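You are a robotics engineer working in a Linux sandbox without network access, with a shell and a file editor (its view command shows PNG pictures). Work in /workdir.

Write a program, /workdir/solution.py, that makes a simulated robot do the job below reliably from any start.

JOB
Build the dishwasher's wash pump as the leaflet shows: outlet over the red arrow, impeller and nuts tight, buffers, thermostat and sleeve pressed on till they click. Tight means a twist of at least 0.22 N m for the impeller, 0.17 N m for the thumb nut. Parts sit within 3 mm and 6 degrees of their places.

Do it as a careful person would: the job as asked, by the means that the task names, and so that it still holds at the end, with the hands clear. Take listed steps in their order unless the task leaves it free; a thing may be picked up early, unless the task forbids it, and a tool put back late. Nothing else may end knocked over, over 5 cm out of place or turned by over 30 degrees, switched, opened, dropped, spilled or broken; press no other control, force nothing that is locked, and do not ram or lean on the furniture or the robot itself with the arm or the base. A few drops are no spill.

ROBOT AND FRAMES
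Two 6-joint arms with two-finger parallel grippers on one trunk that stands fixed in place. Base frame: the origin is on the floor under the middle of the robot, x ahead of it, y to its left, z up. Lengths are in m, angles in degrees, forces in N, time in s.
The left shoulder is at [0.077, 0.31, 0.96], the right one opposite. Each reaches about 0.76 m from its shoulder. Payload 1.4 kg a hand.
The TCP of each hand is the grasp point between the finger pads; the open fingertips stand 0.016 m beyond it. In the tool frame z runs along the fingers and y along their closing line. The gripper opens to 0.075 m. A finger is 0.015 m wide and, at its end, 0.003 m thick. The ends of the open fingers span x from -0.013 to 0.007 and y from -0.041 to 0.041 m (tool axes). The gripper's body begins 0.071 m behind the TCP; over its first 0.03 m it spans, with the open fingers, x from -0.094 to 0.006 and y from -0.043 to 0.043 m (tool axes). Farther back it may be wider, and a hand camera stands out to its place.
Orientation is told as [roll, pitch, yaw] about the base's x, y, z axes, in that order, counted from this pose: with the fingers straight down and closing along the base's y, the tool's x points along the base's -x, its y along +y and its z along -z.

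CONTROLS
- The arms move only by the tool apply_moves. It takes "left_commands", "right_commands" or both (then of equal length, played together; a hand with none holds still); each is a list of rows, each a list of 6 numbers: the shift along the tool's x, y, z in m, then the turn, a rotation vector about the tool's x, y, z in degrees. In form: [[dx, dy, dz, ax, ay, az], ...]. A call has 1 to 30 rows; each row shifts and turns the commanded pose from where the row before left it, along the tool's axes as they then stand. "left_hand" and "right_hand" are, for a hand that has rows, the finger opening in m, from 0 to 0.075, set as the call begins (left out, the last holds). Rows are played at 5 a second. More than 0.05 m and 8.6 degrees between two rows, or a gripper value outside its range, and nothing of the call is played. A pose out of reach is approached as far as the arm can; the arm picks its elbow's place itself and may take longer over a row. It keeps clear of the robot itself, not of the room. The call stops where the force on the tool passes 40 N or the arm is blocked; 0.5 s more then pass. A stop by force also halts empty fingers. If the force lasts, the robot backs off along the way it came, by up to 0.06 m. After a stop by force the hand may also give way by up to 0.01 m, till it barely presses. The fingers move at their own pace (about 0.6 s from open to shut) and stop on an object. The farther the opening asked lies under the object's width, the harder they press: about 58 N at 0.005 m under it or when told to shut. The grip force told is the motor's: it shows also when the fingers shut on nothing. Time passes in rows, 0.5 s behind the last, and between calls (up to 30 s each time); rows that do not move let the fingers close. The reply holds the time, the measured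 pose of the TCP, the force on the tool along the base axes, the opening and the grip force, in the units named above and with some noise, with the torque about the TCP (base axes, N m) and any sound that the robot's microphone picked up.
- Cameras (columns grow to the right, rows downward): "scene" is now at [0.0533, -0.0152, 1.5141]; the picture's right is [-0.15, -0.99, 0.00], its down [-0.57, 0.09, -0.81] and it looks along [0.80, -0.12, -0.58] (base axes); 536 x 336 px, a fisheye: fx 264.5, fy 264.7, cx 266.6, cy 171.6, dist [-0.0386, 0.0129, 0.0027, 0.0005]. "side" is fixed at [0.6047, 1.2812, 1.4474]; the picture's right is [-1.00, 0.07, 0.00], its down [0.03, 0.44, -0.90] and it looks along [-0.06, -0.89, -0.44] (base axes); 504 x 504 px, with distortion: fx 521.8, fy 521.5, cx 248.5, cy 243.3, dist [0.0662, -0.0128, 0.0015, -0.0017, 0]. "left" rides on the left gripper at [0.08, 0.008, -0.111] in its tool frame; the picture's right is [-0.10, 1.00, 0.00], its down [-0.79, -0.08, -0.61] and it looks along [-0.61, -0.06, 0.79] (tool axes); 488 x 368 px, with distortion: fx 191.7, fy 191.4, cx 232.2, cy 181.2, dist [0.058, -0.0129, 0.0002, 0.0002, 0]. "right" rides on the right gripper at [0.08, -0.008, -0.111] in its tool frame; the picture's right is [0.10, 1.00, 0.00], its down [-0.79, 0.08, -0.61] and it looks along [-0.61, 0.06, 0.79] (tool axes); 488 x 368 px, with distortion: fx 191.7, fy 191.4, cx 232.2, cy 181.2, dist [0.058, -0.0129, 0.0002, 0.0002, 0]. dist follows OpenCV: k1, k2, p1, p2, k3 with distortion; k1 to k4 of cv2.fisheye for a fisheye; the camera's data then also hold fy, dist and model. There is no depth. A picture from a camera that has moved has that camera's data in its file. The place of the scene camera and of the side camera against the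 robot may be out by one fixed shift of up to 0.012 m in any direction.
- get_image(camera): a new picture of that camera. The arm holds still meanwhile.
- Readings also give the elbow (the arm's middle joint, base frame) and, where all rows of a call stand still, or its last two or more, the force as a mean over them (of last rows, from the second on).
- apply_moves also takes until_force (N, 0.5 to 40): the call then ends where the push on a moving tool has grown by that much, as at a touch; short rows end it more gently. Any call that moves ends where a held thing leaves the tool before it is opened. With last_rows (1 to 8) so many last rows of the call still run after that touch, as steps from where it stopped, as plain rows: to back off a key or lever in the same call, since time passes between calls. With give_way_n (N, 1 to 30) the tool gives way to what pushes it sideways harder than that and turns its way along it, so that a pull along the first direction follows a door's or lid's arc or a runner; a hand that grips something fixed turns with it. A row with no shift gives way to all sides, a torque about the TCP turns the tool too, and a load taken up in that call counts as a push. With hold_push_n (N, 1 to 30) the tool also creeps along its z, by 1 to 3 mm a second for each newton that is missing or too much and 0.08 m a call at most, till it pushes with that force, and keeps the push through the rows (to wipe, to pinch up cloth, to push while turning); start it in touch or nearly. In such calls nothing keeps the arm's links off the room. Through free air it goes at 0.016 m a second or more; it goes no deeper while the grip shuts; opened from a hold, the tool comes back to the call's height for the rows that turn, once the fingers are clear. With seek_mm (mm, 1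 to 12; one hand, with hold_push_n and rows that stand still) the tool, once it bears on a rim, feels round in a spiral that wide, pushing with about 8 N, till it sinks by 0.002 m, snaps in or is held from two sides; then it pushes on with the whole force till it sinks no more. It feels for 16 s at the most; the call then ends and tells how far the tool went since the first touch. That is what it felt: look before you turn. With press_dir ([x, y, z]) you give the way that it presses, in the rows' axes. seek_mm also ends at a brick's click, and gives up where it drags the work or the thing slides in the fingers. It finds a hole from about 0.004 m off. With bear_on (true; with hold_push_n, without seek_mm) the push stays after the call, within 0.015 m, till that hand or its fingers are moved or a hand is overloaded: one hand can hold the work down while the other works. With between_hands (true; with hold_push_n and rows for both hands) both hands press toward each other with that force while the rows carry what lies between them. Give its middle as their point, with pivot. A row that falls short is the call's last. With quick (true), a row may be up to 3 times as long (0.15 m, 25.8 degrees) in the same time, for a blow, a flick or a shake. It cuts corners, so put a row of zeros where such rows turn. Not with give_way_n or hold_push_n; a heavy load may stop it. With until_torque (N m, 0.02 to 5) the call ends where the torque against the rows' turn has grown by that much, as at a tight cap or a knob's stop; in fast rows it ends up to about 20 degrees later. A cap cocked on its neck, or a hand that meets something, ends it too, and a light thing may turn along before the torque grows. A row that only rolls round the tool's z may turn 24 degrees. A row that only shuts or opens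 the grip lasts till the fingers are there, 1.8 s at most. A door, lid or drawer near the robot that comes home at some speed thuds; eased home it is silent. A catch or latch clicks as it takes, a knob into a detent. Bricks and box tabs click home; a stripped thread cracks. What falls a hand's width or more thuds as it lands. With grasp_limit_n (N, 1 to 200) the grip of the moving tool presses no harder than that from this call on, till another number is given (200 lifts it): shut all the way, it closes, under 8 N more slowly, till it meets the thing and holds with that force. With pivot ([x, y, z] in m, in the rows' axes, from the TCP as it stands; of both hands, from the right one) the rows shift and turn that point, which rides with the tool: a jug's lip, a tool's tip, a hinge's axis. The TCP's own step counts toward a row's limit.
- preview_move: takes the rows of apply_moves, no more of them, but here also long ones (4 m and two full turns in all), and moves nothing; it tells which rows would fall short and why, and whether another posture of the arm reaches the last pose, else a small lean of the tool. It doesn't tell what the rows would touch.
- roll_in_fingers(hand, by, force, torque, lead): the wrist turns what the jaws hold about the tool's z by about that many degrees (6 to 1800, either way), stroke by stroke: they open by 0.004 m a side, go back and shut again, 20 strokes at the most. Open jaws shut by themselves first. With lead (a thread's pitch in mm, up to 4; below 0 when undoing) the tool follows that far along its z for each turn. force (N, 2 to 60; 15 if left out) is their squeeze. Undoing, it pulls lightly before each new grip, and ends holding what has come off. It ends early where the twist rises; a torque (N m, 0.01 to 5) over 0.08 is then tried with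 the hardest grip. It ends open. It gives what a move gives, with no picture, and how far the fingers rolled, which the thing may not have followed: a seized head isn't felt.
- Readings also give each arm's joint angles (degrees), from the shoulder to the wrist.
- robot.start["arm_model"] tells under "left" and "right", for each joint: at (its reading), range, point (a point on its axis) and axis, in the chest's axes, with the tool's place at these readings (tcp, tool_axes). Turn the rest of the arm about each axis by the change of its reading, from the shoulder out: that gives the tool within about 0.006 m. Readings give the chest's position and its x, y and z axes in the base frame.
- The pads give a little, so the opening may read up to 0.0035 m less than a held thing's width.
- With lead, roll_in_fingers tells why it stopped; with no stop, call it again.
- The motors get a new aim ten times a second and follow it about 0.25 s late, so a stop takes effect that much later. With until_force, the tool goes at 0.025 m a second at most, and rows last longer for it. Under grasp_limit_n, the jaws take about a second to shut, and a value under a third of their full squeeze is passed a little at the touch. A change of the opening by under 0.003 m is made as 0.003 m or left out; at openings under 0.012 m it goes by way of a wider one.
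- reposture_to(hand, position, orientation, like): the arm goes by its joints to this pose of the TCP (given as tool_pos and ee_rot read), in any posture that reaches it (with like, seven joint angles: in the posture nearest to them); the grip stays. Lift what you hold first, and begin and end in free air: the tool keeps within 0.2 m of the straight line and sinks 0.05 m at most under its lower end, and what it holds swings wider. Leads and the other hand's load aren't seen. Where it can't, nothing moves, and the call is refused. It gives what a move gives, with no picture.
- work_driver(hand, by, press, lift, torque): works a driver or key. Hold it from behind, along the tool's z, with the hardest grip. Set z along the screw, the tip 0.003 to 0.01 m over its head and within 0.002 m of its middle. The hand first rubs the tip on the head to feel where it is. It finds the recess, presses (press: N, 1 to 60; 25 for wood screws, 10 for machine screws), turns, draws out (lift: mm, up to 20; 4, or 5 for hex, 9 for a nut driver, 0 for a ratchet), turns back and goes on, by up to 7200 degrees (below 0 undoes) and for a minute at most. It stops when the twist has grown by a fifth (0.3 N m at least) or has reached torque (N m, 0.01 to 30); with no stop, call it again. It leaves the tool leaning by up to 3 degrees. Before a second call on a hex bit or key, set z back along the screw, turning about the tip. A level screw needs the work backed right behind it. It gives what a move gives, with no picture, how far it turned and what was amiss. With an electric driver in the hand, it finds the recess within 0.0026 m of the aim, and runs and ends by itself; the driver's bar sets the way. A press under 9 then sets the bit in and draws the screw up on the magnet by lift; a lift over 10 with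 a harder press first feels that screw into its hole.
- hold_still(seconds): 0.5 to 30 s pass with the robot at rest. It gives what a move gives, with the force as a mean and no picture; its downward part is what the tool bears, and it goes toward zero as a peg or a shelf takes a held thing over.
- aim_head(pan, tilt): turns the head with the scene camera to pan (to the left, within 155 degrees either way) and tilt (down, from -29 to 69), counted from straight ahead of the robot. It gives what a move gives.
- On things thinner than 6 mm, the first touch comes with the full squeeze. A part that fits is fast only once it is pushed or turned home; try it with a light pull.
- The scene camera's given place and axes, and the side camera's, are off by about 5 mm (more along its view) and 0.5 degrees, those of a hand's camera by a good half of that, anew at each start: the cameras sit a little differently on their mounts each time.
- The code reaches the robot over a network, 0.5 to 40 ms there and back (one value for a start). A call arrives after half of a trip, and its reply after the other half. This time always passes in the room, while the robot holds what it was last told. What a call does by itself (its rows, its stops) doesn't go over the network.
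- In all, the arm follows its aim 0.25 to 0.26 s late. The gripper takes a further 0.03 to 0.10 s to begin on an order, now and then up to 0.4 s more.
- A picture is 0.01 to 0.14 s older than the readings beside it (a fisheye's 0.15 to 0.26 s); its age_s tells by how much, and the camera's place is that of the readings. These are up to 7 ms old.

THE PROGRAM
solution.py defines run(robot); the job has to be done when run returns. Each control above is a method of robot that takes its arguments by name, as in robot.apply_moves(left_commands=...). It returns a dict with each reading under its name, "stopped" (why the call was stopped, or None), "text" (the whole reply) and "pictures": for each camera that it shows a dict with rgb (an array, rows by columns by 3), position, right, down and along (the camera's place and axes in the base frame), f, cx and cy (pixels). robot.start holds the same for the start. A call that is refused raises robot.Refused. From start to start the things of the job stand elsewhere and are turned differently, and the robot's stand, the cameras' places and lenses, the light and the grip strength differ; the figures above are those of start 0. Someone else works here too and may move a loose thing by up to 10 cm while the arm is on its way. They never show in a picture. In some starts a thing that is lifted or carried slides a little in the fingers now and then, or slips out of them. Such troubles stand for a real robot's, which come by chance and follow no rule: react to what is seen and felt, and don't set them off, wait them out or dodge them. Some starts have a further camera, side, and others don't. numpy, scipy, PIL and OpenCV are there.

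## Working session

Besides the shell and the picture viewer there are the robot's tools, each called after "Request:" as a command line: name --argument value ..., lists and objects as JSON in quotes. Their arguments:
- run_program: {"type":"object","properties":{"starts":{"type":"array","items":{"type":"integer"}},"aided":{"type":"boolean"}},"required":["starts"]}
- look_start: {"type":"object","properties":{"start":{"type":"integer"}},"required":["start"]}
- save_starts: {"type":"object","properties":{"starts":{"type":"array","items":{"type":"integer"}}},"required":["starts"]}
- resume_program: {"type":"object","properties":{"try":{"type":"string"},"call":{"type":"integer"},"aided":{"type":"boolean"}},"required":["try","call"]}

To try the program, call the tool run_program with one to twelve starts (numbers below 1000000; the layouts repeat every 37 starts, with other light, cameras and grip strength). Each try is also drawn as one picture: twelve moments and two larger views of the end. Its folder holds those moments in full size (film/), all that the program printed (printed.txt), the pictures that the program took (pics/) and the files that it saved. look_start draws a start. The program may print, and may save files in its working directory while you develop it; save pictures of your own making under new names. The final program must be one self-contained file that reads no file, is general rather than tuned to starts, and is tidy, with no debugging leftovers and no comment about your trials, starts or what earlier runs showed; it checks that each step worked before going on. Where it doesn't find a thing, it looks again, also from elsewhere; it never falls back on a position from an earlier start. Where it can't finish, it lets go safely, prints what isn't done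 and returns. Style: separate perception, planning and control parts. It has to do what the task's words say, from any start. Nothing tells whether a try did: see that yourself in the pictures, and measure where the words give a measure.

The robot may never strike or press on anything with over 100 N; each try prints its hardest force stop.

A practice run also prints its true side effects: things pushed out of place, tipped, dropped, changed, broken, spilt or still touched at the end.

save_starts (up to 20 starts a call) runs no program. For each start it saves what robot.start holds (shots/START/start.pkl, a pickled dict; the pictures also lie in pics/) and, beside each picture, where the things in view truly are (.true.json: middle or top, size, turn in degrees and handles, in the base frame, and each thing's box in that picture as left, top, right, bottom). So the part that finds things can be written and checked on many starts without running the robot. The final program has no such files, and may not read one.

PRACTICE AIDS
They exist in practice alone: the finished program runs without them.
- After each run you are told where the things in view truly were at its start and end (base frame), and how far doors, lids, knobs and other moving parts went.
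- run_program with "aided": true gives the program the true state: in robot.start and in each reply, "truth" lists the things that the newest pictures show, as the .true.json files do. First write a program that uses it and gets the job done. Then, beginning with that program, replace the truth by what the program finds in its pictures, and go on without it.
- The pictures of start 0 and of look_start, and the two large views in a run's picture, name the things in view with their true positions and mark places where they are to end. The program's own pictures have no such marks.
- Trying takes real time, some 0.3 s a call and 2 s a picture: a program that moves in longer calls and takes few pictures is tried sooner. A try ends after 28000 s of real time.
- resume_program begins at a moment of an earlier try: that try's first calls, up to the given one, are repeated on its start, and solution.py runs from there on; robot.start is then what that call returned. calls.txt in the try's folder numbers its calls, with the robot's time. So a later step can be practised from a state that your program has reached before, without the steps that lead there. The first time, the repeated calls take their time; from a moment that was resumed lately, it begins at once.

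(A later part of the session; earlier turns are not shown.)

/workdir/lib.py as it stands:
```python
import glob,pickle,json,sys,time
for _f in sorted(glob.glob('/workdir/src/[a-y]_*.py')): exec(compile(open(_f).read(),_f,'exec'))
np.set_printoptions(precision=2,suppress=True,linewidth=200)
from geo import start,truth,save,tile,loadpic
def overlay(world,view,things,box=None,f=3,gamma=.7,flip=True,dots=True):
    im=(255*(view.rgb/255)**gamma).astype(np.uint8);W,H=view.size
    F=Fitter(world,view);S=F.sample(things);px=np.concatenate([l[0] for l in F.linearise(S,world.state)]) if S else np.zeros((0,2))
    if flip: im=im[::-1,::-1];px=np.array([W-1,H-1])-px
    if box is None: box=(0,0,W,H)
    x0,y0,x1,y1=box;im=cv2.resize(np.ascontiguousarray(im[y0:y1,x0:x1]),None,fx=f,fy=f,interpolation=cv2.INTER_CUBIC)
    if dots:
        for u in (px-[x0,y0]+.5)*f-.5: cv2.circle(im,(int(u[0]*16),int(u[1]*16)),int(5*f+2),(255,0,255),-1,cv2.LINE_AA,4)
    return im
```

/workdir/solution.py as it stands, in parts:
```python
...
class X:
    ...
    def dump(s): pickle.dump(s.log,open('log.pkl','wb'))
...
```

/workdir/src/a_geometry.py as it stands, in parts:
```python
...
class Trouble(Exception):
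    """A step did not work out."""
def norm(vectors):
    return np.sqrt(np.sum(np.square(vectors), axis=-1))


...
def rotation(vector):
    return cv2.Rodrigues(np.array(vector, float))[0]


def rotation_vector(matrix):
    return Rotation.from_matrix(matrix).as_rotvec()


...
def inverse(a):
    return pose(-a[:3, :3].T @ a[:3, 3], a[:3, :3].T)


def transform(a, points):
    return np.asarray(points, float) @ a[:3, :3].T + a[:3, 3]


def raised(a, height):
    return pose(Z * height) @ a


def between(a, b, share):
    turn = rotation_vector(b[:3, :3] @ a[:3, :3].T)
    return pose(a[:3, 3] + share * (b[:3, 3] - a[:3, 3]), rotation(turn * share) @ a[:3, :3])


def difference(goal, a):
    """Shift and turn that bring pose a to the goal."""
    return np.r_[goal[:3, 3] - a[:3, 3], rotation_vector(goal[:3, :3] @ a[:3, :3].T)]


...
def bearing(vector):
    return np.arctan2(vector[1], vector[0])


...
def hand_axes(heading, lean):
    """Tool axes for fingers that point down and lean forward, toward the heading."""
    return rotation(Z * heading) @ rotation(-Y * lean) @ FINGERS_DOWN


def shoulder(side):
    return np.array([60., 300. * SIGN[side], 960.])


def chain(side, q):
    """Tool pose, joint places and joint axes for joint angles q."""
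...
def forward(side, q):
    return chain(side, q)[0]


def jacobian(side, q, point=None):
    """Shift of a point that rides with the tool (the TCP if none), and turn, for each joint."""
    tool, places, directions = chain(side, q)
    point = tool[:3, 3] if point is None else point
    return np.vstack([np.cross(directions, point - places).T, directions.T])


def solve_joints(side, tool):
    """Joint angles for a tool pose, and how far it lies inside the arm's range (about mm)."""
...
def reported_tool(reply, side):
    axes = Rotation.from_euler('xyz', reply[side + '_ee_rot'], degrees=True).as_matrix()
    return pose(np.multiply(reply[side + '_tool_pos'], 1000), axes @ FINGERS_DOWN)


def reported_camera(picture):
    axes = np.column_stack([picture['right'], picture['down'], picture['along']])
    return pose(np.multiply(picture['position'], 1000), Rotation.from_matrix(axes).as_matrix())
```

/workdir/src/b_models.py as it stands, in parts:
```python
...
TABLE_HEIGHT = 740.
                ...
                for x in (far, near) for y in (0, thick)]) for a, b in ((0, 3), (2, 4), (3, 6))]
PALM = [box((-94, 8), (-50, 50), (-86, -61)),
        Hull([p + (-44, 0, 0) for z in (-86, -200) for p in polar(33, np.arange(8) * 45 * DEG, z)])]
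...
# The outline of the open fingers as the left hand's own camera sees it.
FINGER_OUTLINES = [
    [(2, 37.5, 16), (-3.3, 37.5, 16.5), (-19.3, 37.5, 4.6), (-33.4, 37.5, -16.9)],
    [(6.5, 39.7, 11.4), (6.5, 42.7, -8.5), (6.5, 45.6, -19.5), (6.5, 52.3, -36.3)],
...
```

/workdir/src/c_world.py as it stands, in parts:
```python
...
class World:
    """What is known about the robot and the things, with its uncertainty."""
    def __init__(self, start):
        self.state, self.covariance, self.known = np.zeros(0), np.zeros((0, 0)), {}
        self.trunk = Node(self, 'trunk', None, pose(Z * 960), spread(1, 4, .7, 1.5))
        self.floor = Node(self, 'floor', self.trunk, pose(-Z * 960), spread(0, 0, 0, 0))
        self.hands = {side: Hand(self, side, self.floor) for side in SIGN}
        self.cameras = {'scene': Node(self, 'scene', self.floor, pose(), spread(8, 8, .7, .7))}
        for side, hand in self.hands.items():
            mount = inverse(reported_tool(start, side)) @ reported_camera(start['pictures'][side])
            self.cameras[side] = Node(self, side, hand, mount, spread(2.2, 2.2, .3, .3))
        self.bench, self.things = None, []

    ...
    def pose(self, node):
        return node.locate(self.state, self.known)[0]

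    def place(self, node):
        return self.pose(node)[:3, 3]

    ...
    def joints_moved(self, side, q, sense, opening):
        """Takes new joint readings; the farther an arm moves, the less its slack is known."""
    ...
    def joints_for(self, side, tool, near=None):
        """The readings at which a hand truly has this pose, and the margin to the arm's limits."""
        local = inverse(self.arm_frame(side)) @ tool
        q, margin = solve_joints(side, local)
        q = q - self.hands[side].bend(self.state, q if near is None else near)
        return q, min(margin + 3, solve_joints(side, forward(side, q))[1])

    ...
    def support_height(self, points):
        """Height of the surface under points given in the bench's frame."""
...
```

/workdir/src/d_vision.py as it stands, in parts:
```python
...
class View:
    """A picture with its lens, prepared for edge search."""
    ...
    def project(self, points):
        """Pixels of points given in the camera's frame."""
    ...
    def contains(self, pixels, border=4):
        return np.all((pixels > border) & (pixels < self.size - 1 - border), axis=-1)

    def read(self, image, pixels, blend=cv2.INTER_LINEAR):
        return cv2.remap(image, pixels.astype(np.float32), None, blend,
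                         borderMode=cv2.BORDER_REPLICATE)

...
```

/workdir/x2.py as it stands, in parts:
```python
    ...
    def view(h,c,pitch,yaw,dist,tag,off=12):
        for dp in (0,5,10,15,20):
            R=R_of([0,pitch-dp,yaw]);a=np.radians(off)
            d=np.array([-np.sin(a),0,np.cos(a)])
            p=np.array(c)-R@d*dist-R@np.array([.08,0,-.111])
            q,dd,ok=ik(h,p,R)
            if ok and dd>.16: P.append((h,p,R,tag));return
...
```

View /workdir/v/a.png

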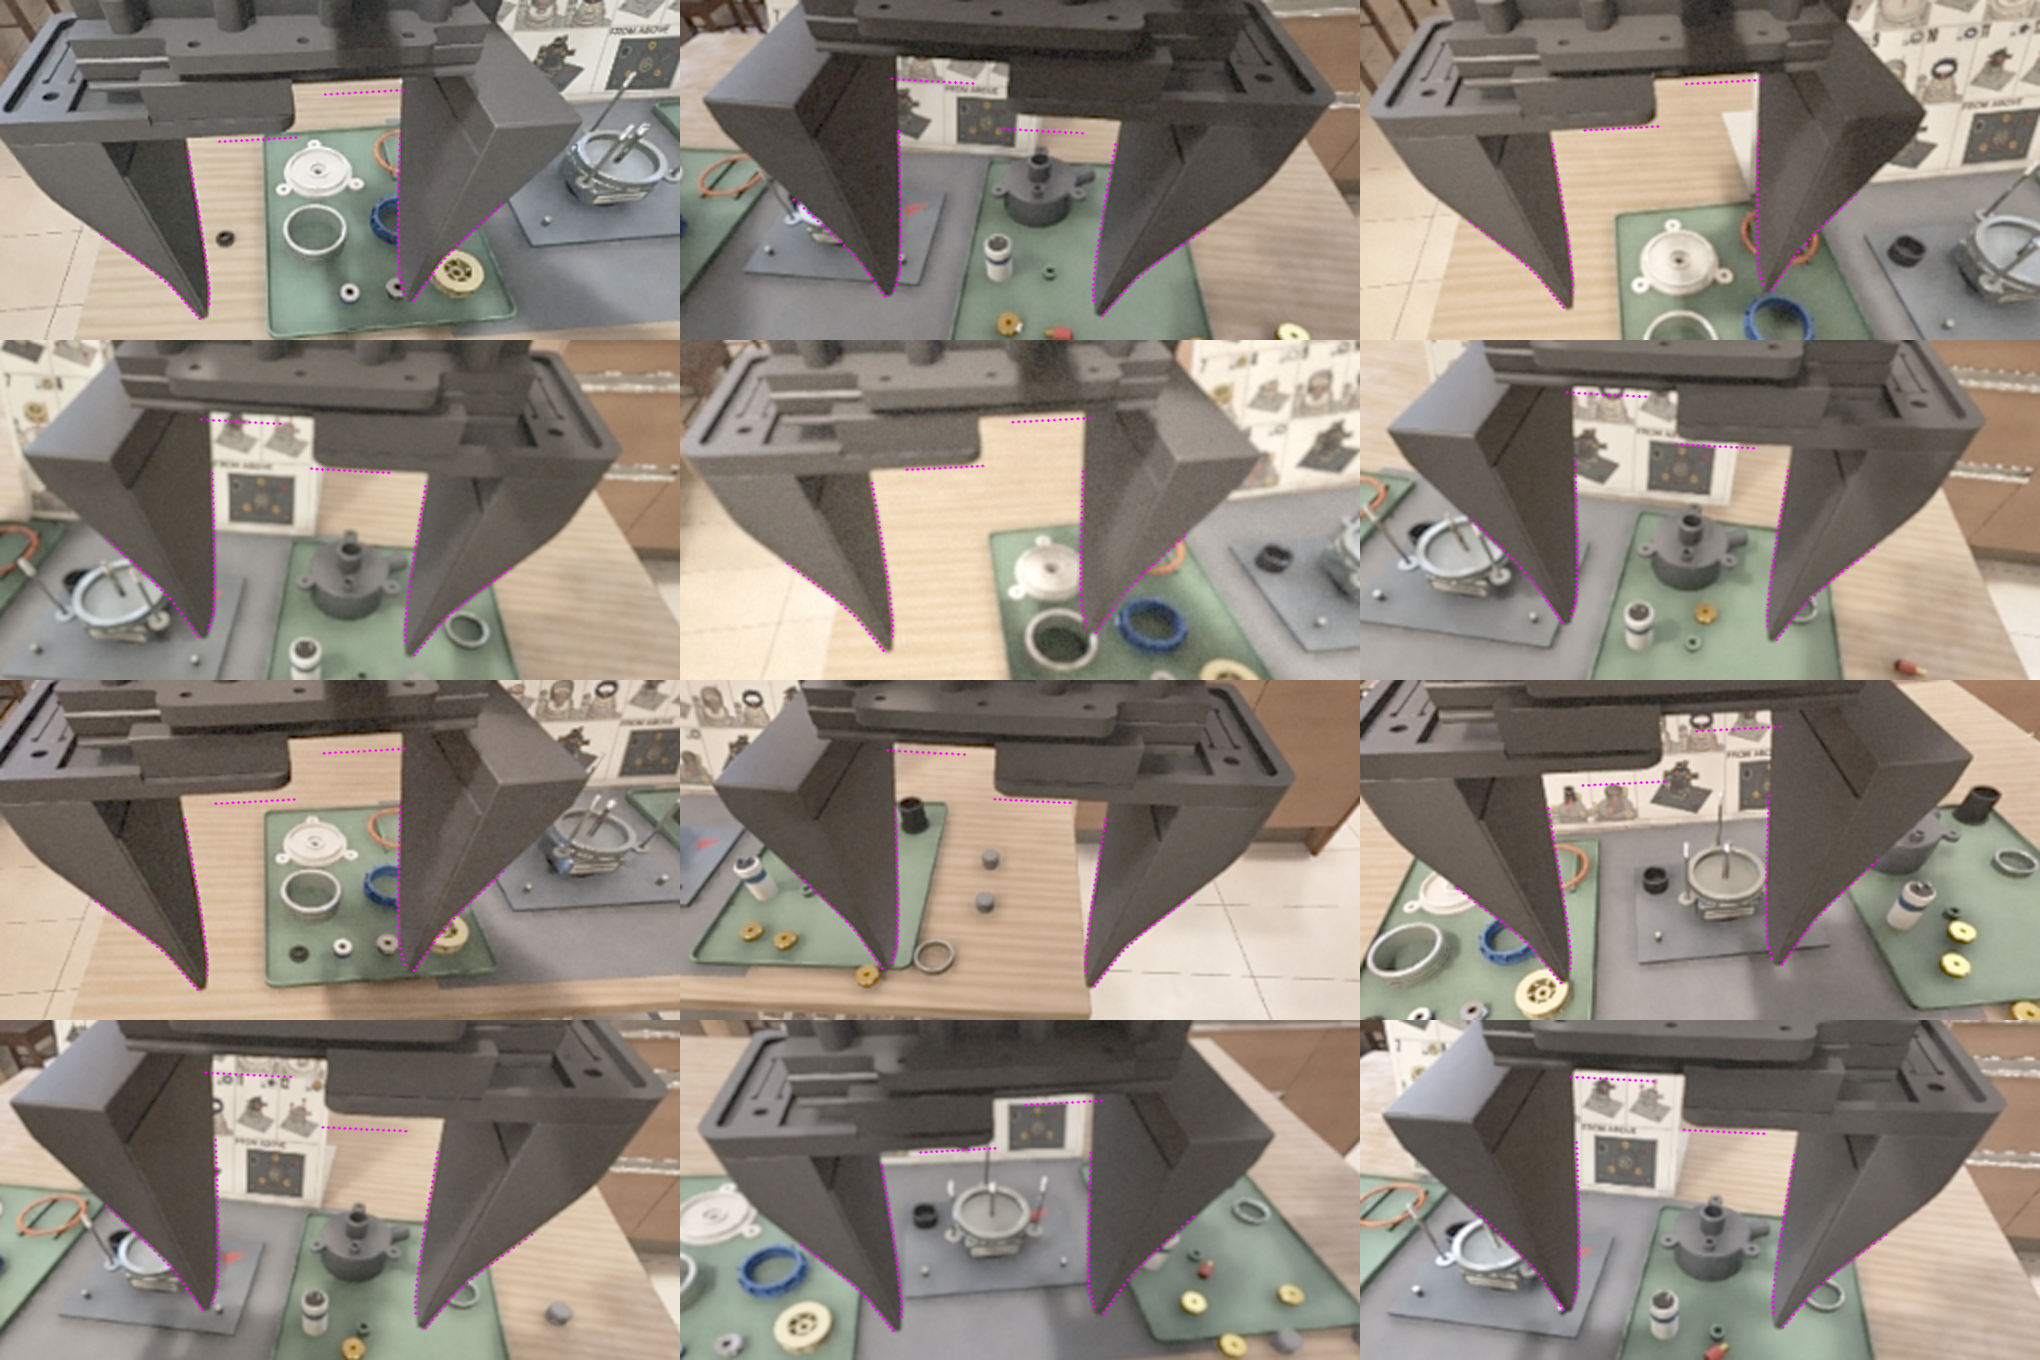

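```bash
cd /workdir; sed -i 's/\[(5,2,-61),(5,20,-61)\],\[(6,-3,-71),(6,-20,-71)\]\]/[(5,7,-64.3),(5,22,-64.3)],[(6,-2,-75.5),(6,-15,-75.5)]]/; s/for it in range(5)/for it in range(7)/' fing.py; export OMP_NUM_THREADS=1 OPENBLAS_NUM_THREADS=1; time python fing.py
```

```text
0.5750590421345857 [0.47 0.5  0.51 0.51 0.51] [-1.53 -0.26 -0.77  0.07  0.08  0.02] [2.38 1.54 2.74 0.09 0.12 0.12] 1.453067033148426
0.7921564925025034 [0.63 0.66 0.66 0.67 0.69] [-0.95  0.   -0.61  0.01 -0.02  0.01] [2.49 1.63 2.79 0.1  0.16 0.11] 0.1539594038458022
0.8001210885132464 [0.64 0.66 0.67 0.68 0.69] [-0.81  0.   -0.66  0.   -0.04  0.01] [2.49 1.65 2.78 0.1  0.16 0.11] 0.09542292049731065
0.7999331858250146 [0.64 0.67 0.67 0.68 0.69] [-0.76  0.01 -0.59  0.   -0.04  0.01] [2.49 1.65 2.79 0.1  0.16 0.11] 0.11518143314022578
0.8013587860238536 [0.64 0.67 0.67 0.68 0.68] [-0.69  0.01 -0.55  0.   -0.04  0.01] [2.49 1.66 2.78 0.1  0.16 0.11] 0.1301497756864459
0.8019477793004469 [0.64 0.67 0.67 0.68 0.68] [-0.62  0.01 -0.48  0.   -0.04  0.01] [2.49 1.66 2.78 0.1  0.16 0.11] 0.16467277804460848
0.8030699443123532 [0.65 0.66 0.67 0.68 0.69] [-0.53  0.01 -0.4   0.   -0.03  0.01] [2.49 1.67 2.79 0.1  0.16 0.11] 0.19414914656540389
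[[(0.0, 38.29, 16.5), (-7.0, 38.39, 16.0), (-13.0, 37.82, 6.0), (-22.0, 37.6, -9.0), (-40.0, 39.09, -27.0)], [(6.5, 39.76, 15.0), (6.5, 43.85, -8.5), (6.5, 47.24, -19.5), (6.5, 54.49, -36.3)], [(3.0, -37.59, 16.5), (-7.0, -37.64, 16.0), (-13.0, -36.95, 6.0), (-22.0, -36.43, -9.0), (-40.0, -38.07, -27.0)], [(6.5, -38.88, 15.0), (6.5, -42.96, -8.5), (6.5, -46.47, -19.5), (6.5, -53.69, -36.3)], [(5.0, 7.0, -63.45), (5.0, 22.0, -63.5)], [(6.0, -2.0, -74.44), (6.0, -15.0, -74.43)]]
[0.43 0.65 0.39 0.   0.   0.  ]
real	0m26.957s
user	0m24.652s
sys	0m2.222s
```

View /workdir/v/a.png

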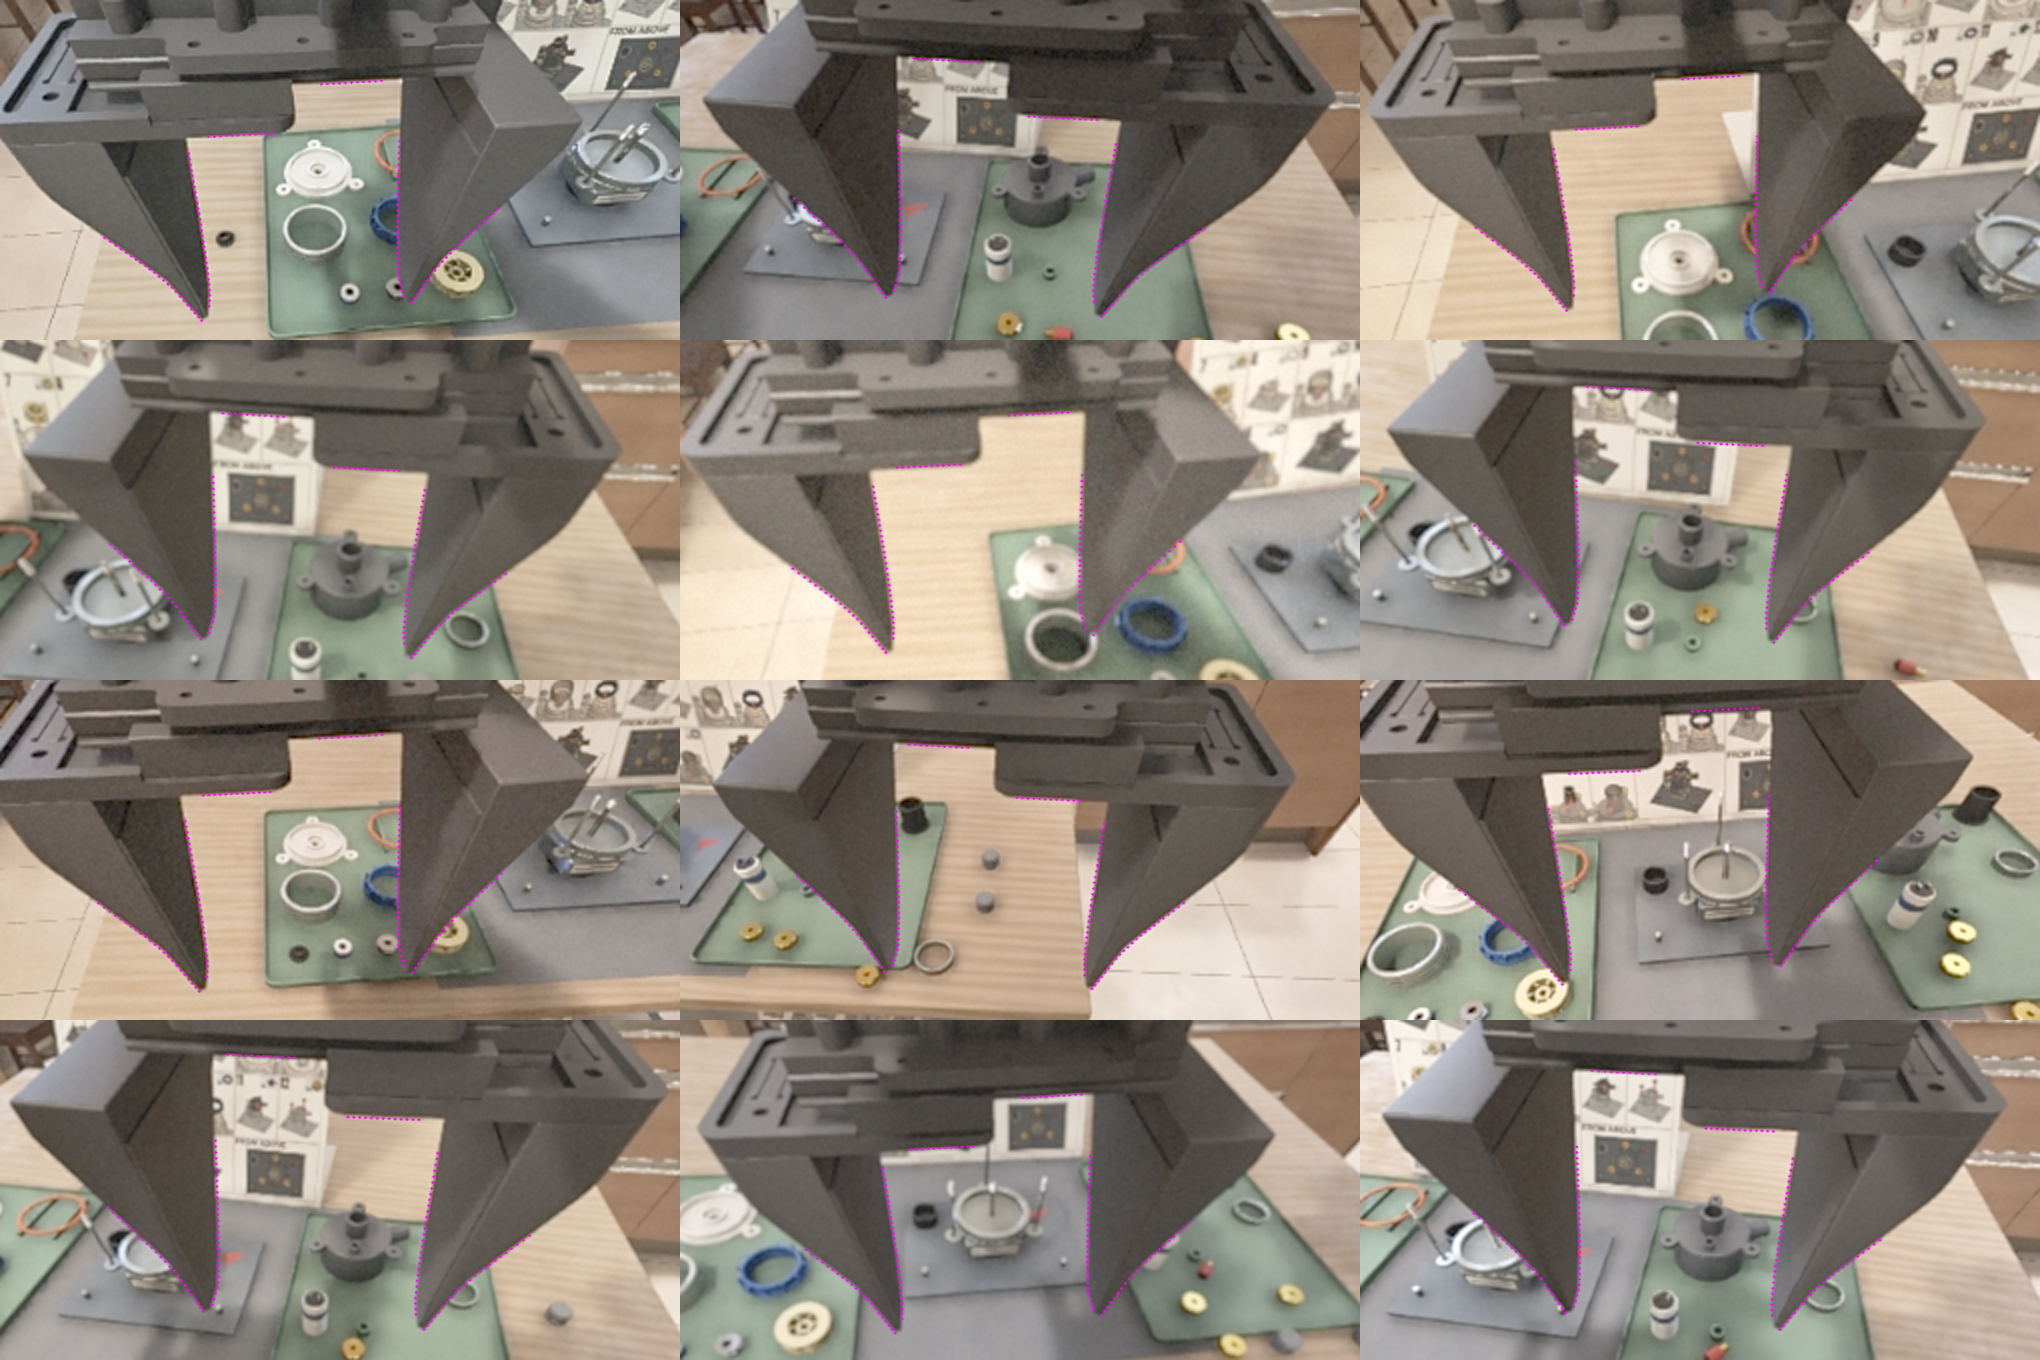

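```bash
cd /workdir; python - <<'E'
import re
O=[[(0.0, 38.29, 16.5), (-7.0, 38.39, 16.0), (-13.0, 37.82, 6.0), (-22.0, 37.6, -9.0), (-40.0, 39.09, -27.0)], [(6.5, 39.76, 15.0), (6.5, 43.85, -8.5), (6.5, 47.24, -19.5), (6.5, 54.49, -36.3)], [(3.0, -37.59, 16.5), (-7.0, -37.64, 16.0), (-13.0, -36.95, 6.0), (-22.0, -36.43, -9.0), (-40.0, -38.07, -27.0)], [(6.5, -38.88, 15.0), (6.5, -42.96, -8.5), (6.5, -46.47, -19.5), (6.5, -53.69, -36.3)], [(5.0, 7.0, -63.45), (5.0, 22.0, -63.5)], [(6.0, -2.0, -74.44), (6.0, -15.0, -74.43)]]
L=[[(round(x+.4,1),round(y-.4,2),round(z+.3,1)) for x,y,z in o] for o in O]
t='FINGER_OUTLINES = [\n'+',\n'.join('    '+str(o) for o in L)+']\n'
s=open('src/b_models.py').read();s=re.sub(r'FINGER_OUTLINES = \[.*?\]\]\n',lambda m:t,s,flags=re.S);s=s.replace('(-50, 50), (-86, -61)','(-50, 50), (-86, -63)');open('src/b_models.py','w').write(s);print(t)
E
sed -i 's/mount, spread(2.2, 2.2, .3, .3)/mount, spread(2.4, 2.6, .25, .25)/' src/c_world.py
cat > src/g_control.py <<'E'
# =============================================================================================
# Control: joint moves that make up for friction
# =============================================================================================

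ROW_SHIFT, ROW_TURN, ROWS_PER_CALL = 46., 8.2 * DEG, 30
FRICTION = np.array([.3, .8, .7, .5, .4, .4]) * DEG  # how far each joint trails its aim


class Arm:
    """One arm's readings and aims, as joint angles."""

    def __init__(self, side, reply):
        self.side = side
        self.q = self.aim = solve_joints(side, reported_tool(reply, side))[0]
        self.trail = {-1: -FRICTION.copy(), 1: FRICTION.copy()}
        self.sense = np.zeros(6)

    def expected_trail(self, sense):
        return np.where(sense > 0, self.trail[1], self.trail[-1])

    def aims_along(self, path, extra=0.):
        """Aims under which the joints follow a path; also which way each joint moved last."""
        aim, last, sense, aims = self.aim, self.q, np.zeros(6), []
        for q in path:
            moving = abs(q - last) > .04 * DEG
            sense = np.where(moving, np.sign(q - last), sense)
            last = np.where(moving, q, last)
            aim = np.where(sense != 0, last + self.expected_trail(sense) + extra, aim)
            aims.append(aim)
        return aims, sense

    def learn_trail(self, sense):
        """After a move through free air, how far the joints trail shows their friction."""
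        surprise = np.clip(self.aim - self.q - self.expected_trail(sense), -.4 * DEG, .4 * DEG)
        for way, trail in self.trail.items():
            trail += surprise * np.where(sense == way, .5, .15) * (sense != 0)

    def rows_to(self, aims):
        """Rows of apply_moves that lead through the aims."""
        rows, last = [], forward(self.side, self.aim)
        for aim in aims:
            goal = forward(self.side, aim)
            gap = difference(goal, last)
            count = int(max(norm(gap[:3]) / 49.5, norm(gap[3:]) / (8.55 * DEG))) + 1
            for step in [between(last, goal, (k + 1) / count) for k in range(count)]:
                change = inverse(last) @ step
                rows.append(np.r_[change[:3, 3] / 1000, rotation_vector(change[:3, :3]) / DEG])
                last = step
            self.aim = aim
        return [row.tolist() for row in rows]


class Rig:
    """The robot's controls; every reply is passed on to the world's estimate."""

    def __init__(self, robot, world):
        self.robot, self.world = robot, world
        self.arms = {side: Arm(side, robot.start) for side in SIGN}
        self.reply, self.heard = robot.start, ''
        self.take(robot.start)

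    def take(self, reply):
        self.reply = reply
        for side, arm in self.arms.items():
            q = solve_joints(side, reported_tool(reply, side))[0]
            arm.sense = np.where(abs(q - arm.q) > .15 * DEG, np.sign(q - arm.q), arm.sense)
            arm.q = q
            self.world.joints_moved(side, q, arm.sense, reply[side + '_grip_width'] * 1000)
        return reply

    def play(self, aims, **options):
        """Plays aims for one arm or both. False if the robot cut the move short."""
        rows = {side: self.arms[side].rows_to(aims[side]) for side in aims}
        length = max(map(len, rows.values()))
        for first in range(0, length, ROWS_PER_CALL):
            commands = {side + '_commands': (own + [[0.] * 6] * (length - len(own)))
                        [first:first + ROWS_PER_CALL] for side, own in rows.items()}
            reply = self.take(self.robot.apply_moves(**commands, **options))
            if reply['stopped'] or any('out of reach' in key for key in reply):
                for side in aims:
                    self.arms[side].aim = self.arms[side].q
                return False
        return True

    def glide(self, paths, **options):
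        """Moves along joint paths through free air."""
        plans = {side: self.arms[side].aims_along(path) for side, path in paths.items()}
        if not self.play({side: aims for side, (aims, _) in plans.items()}, **options):
            raise Trouble('a move was cut short: %s' % (self.reply['stopped'] or 'out of reach'))
        for side, (_, sense) in plans.items():
            self.arms[side].learn_trail(sense)

    def line(self, side, waypoints, pace=1.):
        """Joint path along straight lines through true tool poses, easing in and out."""
        world = self.world
        poses = [world.pose(world.hands[side])] + list(waypoints)
        gaps = [difference(b, a) for a, b in zip(poses, poses[1:])]
        marks = np.cumsum([0] + [max(norm(g[:3]) / ROW_SHIFT, norm(g[3:]) / ROW_TURN, 1e-6)
                                 for g in gaps]) / pace
        stations, station = [], marks[-1]
        for stride in itertools.chain((.12, .45), itertools.repeat(.9)):
            if station < .03 and stations:
                break
            stations.insert(0, station)
            station -= stride
        if stations[0] > .45:
            stations.insert(0, stations[0] / 3)
        path = []
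        for station in stations:
            k = min(np.searchsorted(marks, station), len(gaps))
            tool = between(poses[k - 1], poses[k], (station - marks[k - 1]) / (marks[k] - marks[k - 1]))
            q, margin = world.joints_for(side, tool)
            if margin < -6:
                raise Trouble('a pose is out of reach')
            path.append(q)
        return path

    def move(self, side, *waypoints, pace=1., opening=None):
        options = {} if opening is None else {side + '_hand': opening / 1000}
        self.glide({side: self.line(side, waypoints, pace)}, **options)

    def settle_aim(self, side):
        """Makes the robot's own aim equal to the one kept here, in free air."""
        arm = self.arms[side]
        tool = forward(side, arm.q)
        angles = Rotation.from_matrix(tool[:3, :3] @ FINGERS_DOWN).as_euler('xyz', degrees=True)
        arm.aim = arm.q
        self.take(self.robot.reposture_to(hand=side, position=(tool[:3, 3] / 1000).tolist(),
                                          orientation=angles.tolist()))

    def grip(self, side, opening, **options):
        """Sets the fingers' opening and returns the one that they reach."""
        self.play({side: [self.arms[side].aim] * 2}, **{side + '_hand': opening / 1000}, **options)
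        return self.world.hands[side].opening

    def picture(self, name):
        picture = self.robot.get_image(camera=name)['pictures'][name]
        camera = self.world.cameras[name]
        if name == 'scene':
            camera.local, self.world.known = reported_camera(picture), {}
        return View(picture, camera)


E
cat > src/dev.py <<'E'
import pickle,time,os
np.set_printoptions(precision=2,suppress=True,linewidth=200)
class Rec:
    def __init__(s,robot):
        s.robot=robot;s.start=robot.start;s.Refused=robot.Refused;s.f=open('log.pkl','wb');s.n=0;s.t=time.time()
        pickle.dump(('start',{},robot.start),s.f)
    def __getattr__(s,name):
        def call(**kw):
            r=getattr(s.robot,name)(**kw);s.n+=1;pickle.dump((name,kw,r),s.f);s.f.flush();return r
        return call
E
cat > x4.py <<'E'
def find_bench(world, view):
    step=6.;xs,ys=np.arange(0,1000,step),np.arange(-900,900,step)
    grid=np.stack([*np.meshgrid(xs,ys,indexing='ij'),np.full((len(xs),len(ys)),TABLE_HEIGHT+5)],-1)
    px=view.project(transform(inverse(world.pose(view.camera)),grid));r,g,b=np.moveaxis(view.read(view.rgb,px),-1,0)
    green=(np.clip(((g-np.maximum(r,b))/(g+10)-.03)/.08,0,1)*view.contains(px)).astype(np.float32)
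    best=(-1e9,)
    for yaw in np.arange(-20,21,2)*DEG:
        a,b=np.meshgrid(np.arange(-45,46)*step,np.arange(-85,86)*step,indexing='ij')
        t=(world.support_height(np.stack([a,b,0*a],-1)@rotation(Z*yaw))>0).astype(np.float32)
        sc=cv2.filter2D(green,-1,t*2-1,borderType=cv2.BORDER_CONSTANT)/t.sum();k=np.unravel_index(sc.argmax(),sc.shape)
        if sc[k]>best[0]: best=(sc[k],pose((xs[k[0]],ys[k[1]],TABLE_HEIGHT),rotation(Z*yaw)))
    return best
def vantage(world,side,target,distance,heading,lean):
    R=hand_axes(heading*DEG,lean*DEG);eye=target-distance*R@[-np.sin(14*DEG),0,np.cos(14*DEG)]
    return pose(eye-R@world.cameras[side].local[:3,3],R)
def run(robot):
    robot=Rec(robot);t0=time.time();print('t0',time.ctime(),os.getcwd(),os.path.exists('/workdir/lib.py'))
    w=World(robot.start);rig=Rig(robot,w)
    for s in SIGN: rig.settle_aim(s);print(rig.reply['clock'],(rig.arms[s].aim-rig.arms[s].q)/DEG)
    rig.glide({s:rig.line(s,[pose((250,600*g,1000),hand_axes(40*DEG*g,15*DEG))]) for s,g in SIGN.items()})
    rig.take(robot.aim_head(pan=0,tilt=62));rig.take(robot.hold_still(seconds=.5))
    v=rig.picture('scene');sc,B=find_bench(w,v);print(sc,B[:3,3],bearing(B[:,0])/DEG)
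    for x,y,d,hd,ln in((-70,330,330,10,5),(50,290,290,0,20),(-110,400,240,30,0),(-110,260,240,-20,8)):
        rig.glide({s:rig.line(s,[vantage(w,s,transform(B,(x,y*g,0)),d,hd*g,ln)]) for s,g in SIGN.items()})
        for s in SIGN: rig.picture(s)
    for s,g in SIGN.items():
        T=w.pose(w.hands[s])
        rig.move(s,raised(T,80),vantage(w,s,transform(B,(0,0,50)),260,-35*g,25));rig.picture(s)
        rig.move(s,vantage(w,s,transform(B,(0,0,50)),230,-60*g,35));rig.picture(s)
        rig.move(s,raised(T,80))
    print('done',time.ctime(),time.time()-t0,rig.reply['clock'])
E
cat > mk.sh <<'E'
#!/bin/bash
# usage: mk.sh script.py
cd /workdir; cat src/[a-y]_*.py src/dev.py "$@" > solution.py; python -m py_compile solution.py
E
chmod +x mk.sh; ./mk.sh x4.py
```

```text
FINGER_OUTLINES = [
    [(0.4, 37.89, 16.8), (-6.6, 37.99, 16.3), (-12.6, 37.42, 6.3), (-21.6, 37.2, -8.7), (-39.6, 38.69, -26.7)],
    [(6.9, 39.36, 15.3), (6.9, 43.45, -8.2), (6.9, 46.84, -19.2), (6.9, 54.09, -36.0)],
    [(3.4, -37.99, 16.8), (-6.6, -38.04, 16.3), (-12.6, -37.35, 6.3), (-21.6, -36.83, -8.7), (-39.6, -38.47, -26.7)],
    [(6.9, -39.28, 15.3), (6.9, -43.36, -8.2), (6.9, -46.87, -19.2), (6.9, -54.09, -36.0)],
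    [(5.4, 6.6, -63.2), (5.4, 21.6, -63.2)],
    [(6.4, -2.4, -74.1), (6.4, -15.4, -74.1)]]
```

Request:
run_program --starts '[2,3]'

```text
start 2: the program ran to its end; ended at 29 s after 28 calls; force stops 0; side effects: none; picture: runs/007_start2/film.png
truly, at the start (base frame, m): wash motor middle [0.47, -0.03, 0.804], turned -90.0 degrees; slinger ring middle [0.345, 0.35, 0.748], turned -90.0 degrees; seal plate middle [0.548, 0.315, 0.751], turned -90.0 degrees; seal seat middle [0.345, 0.3, 0.75], turned -90.0 degrees; spring seal middle [0.369, 0.24, 0.751], turned -51.0 degrees; housing gasket middle [0.558, 0.188, 0.754], turned -90.0 degrees; heater tube middle [0.423, 0.33, 0.758], turned -90.0 degrees; guide ring middle [0.438, 0.225, 0.754], turned -90.0 degrees; pump housing middle [0.548, -0.278, 0.781], turned -90.0 degrees; clamp ring middle [0.488, -0.405, 0.75], turned -90.0 degrees; motor capacitor middle [0.418, -0.232, 0.774], turned -90.0 degrees; impeller middle [0.358, 0.18, 0.752], turned -90.0 degrees; thumb nut middle [0.345, -0.25, 0.751], turned -90.0 degrees; thumb nut middle [0.345, -0.31, 0.751], turned -90.0 degrees; thumb nut middle [0.458, -0.3, 0.751], turned 61.0 degrees; thermostat middle [0.429, -0.521, 0.747], turned -103.0 degrees
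truly, at the end (base frame, m): wash motor middle [0.47, -0.03, 0.804], turned -90.0 degrees; slinger ring middle [0.345, 0.35, 0.748], turned -90.0 degrees; seal plate middle [0.548, 0.315, 0.751], turned -90.0 degrees; seal seat middle [0.345, 0.3, 0.75], turned -90.0 degrees; spring seal middle [0.369, 0.24, 0.751], turned -51.0 degrees; housing gasket middle [0.558, 0.188, 0.754], turned -90.0 degrees; heater tube middle [0.423, 0.33, 0.758], turned -90.0 degrees; guide ring middle [0.438, 0.225, 0.754], turned -90.0 degrees; pump housing middle [0.548, -0.278, 0.781], turned -90.0 degrees; clamp ring middle [0.488, -0.405, 0.75], turned -90.0 degrees; motor capacitor middle [0.418, -0.232, 0.774], turned -90.0 degrees; impeller middle [0.358, 0.18, 0.752], turned -90.0 degrees; thumb nut middle [0.345, -0.25, 0.751], turned -90.0 degrees; thumb nut middle [0.345, -0.31, 0.751], turned -90.0 degrees; thumb nut middle [0.458, -0.3, 0.751], turned 61.0 degrees; thermostat middle [0.429, -0.521, 0.747], turned -103.0 degrees
t0 Wed Dec 30 20:36:09 2026 /workdir/runs/007_start2 True
0.8 [-0.02  0.01 -0.01  0.   -0.    0.02]
1.5 [0. 0. 0. 0. 0. 0.]
0.6238822 [474. -24. 740.] 0.0
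done Wed Dec 30 20:36:42 2026 33.3942494392395 28.6

start 3: the program crashed; ended at 22 s after 23 calls; force stops 0; side effects: none; picture: runs/007_start3/film.png
truly, at the start (base frame, m): wash motor middle [0.57, 0.07, 0.804], turned -90.0 degrees; slinger ring middle [0.445, 0.45, 0.748], turned -90.0 degrees; seal plate middle [0.648, 0.415, 0.751], turned -90.0 degrees; seal seat middle [0.445, 0.4, 0.75], turned -90.0 degrees; spring seal middle [0.445, 0.348, 0.751], turned -90.0 degrees; housing gasket middle [0.658, 0.288, 0.754], turned -90.0 degrees; heater tube middle [0.523, 0.43, 0.758], turned -90.0 degrees; guide ring middle [0.538, 0.325, 0.754], turned -90.0 degrees; pump housing middle [0.648, -0.178, 0.781], turned -90.0 degrees; clamp ring middle [0.421, -0.375, 0.746], turned -54.0 degrees; motor capacitor middle [0.518, -0.132, 0.774], turned -90.0 degrees; impeller middle [0.458, 0.28, 0.752], turned -90.0 degrees; thumb nut middle [0.445, -0.15, 0.751], turned -90.0 degrees; thumb nut middle [0.39, -0.305, 0.747], turned 105.0 degrees; thumb nut middle [0.434, -0.196, 0.751], turned -70.0 degrees; thermostat middle [0.568, -0.208, 0.751], turned -91.0 degrees
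truly, at the end (base frame, m): wash motor middle [0.57, 0.07, 0.804], turned -90.0 degrees; slinger ring middle [0.445, 0.45, 0.748], turned -90.0 degrees; seal plate middle [0.648, 0.415, 0.751], turned -90.0 degrees; seal seat middle [0.445, 0.4, 0.75], turned -90.0 degrees; spring seal middle [0.445, 0.348, 0.751], turned -90.0 degrees; housing gasket middle [0.658, 0.288, 0.754], turned -90.0 degrees; heater tube middle [0.523, 0.43, 0.758], turned -90.0 degrees; guide ring middle [0.538, 0.325, 0.754], turned -90.0 degrees; pump housing middle [0.648, -0.178, 0.781], turned -90.0 degrees; clamp ring middle [0.421, -0.375, 0.746], turned -54.0 degrees; motor capacitor middle [0.518, -0.132, 0.774], turned -90.0 degrees; impeller middle [0.458, 0.28, 0.752], turned -90.0 degrees; thumb nut middle [0.445, -0.15, 0.751], turned -90.0 degrees; thumb nut middle [0.39, -0.305, 0.747], turned 105.0 degrees; thumb nut middle [0.434, -0.196, 0.751], turned -70.0 degrees; thermostat middle [0.568, -0.208, 0.751], turned -91.0 degrees
t0 Wed Dec 30 20:36:08 2026 /workdir/runs/007_start3 True
0.8 [-0.04 -0.    0.    0.    0.    0.04]
1.5 [ 0.    0.   -0.02  0.02  0.    0.  ]
0.593773 [564.  66. 740.] 0.0
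Traceback (most recent call last):
  File "solution.py", line 971, in run
    rig.move(s,raised(T,80),vantage(w,s,transform(B,(0,0,50)),260,-35*g,25));rig.picture(s)
    ~~~~~~~~^^^^^^^^^^^^^^^^^^^^^^^^^^^^^^^^^^^^^^^^^^^^^^^^^^^^^^^^^^^^^^^^
  File "solution.py", line 910, in move
    self.glide({side: self.line(side, waypoints, pace)}, **options)
                      ~~~~~~~~~^^^^^^^^^^^^^^^^^^^^^^^
  File "solution.py", line 904, in line
    raise Trouble('a pose is out of reach')
<run_path>.Trouble: a pose is out of reach
```

```bash
cd /workdir; python - <<'E'
s=open('x4.py').read()
s=s[:s.index("    for s,g in SIGN.items():\n        T=")]+'''    rng=np.random.default_rng(1)
    def reach(s,f):
        for ln in range(15,60,3):
            if w.joints_for(s,f(ln))[1]>6: return f(ln)
    for s,g in SIGN.items():
        T=w.pose(w.hands[s]);m=transform(B,(0,0,50));hd=bearing(m-shoulder(s))/DEG
        rig.move(s,raised(T,80),reach(s,lambda l:vantage(w,s,m,260,hd,l)));rig.picture(s)
        rig.move(s,reach(s,lambda l:vantage(w,s,m,240,hd-30*g,l+10)));rig.picture(s)
        p=transform(B,(-150,0,60));hd=bearing(p-shoulder(s));G=reach(s,lambda l:pose(p,hand_axes(hd*.6,(l+6)*DEG)))
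        rig.move(s,raised(G,110),opening=0);rig.move(s,G);rig.picture(s);arm=rig.arms[s]
        for k in range(24):
            H=pose(np.r_[rng.normal(size=2)*(1.5 if k<12 else .4),rng.normal() if k<12 else (12-k)*1.5])@G
            rig.glide({s:[w.joints_for(s,H)[0]]});print('step',s,difference(H,w.pose(w.hands[s]))[:3],(arm.aim-arm.q)/DEG)
        H=forward(s,arm.aim)
        for k in range(20):
            H=raised(H,-4);ok=rig.play({s:[solve_joints(s,H)[0]]*3});r=rig.reply
            tau=jacobian(s,arm.q).T@np.r_[np.array(r[s+'_mean force'])/1000,r[s+'_torque']]
            print('press',s,w.place(w.hands[s]),(arm.aim-arm.q)/DEG,tau,r[s+'_mean force'])
            if not ok or r[s+'_mean force'][2]>22: break
        rig.move(s,G,raised(G,130),raised(T,80),opening=75)
    print('done',time.ctime(),time.time()-t0,rig.reply['clock'])
'''
open('x4.py','w').write(s)
E
./mk.sh x4.py
```

```text
(no output)
```

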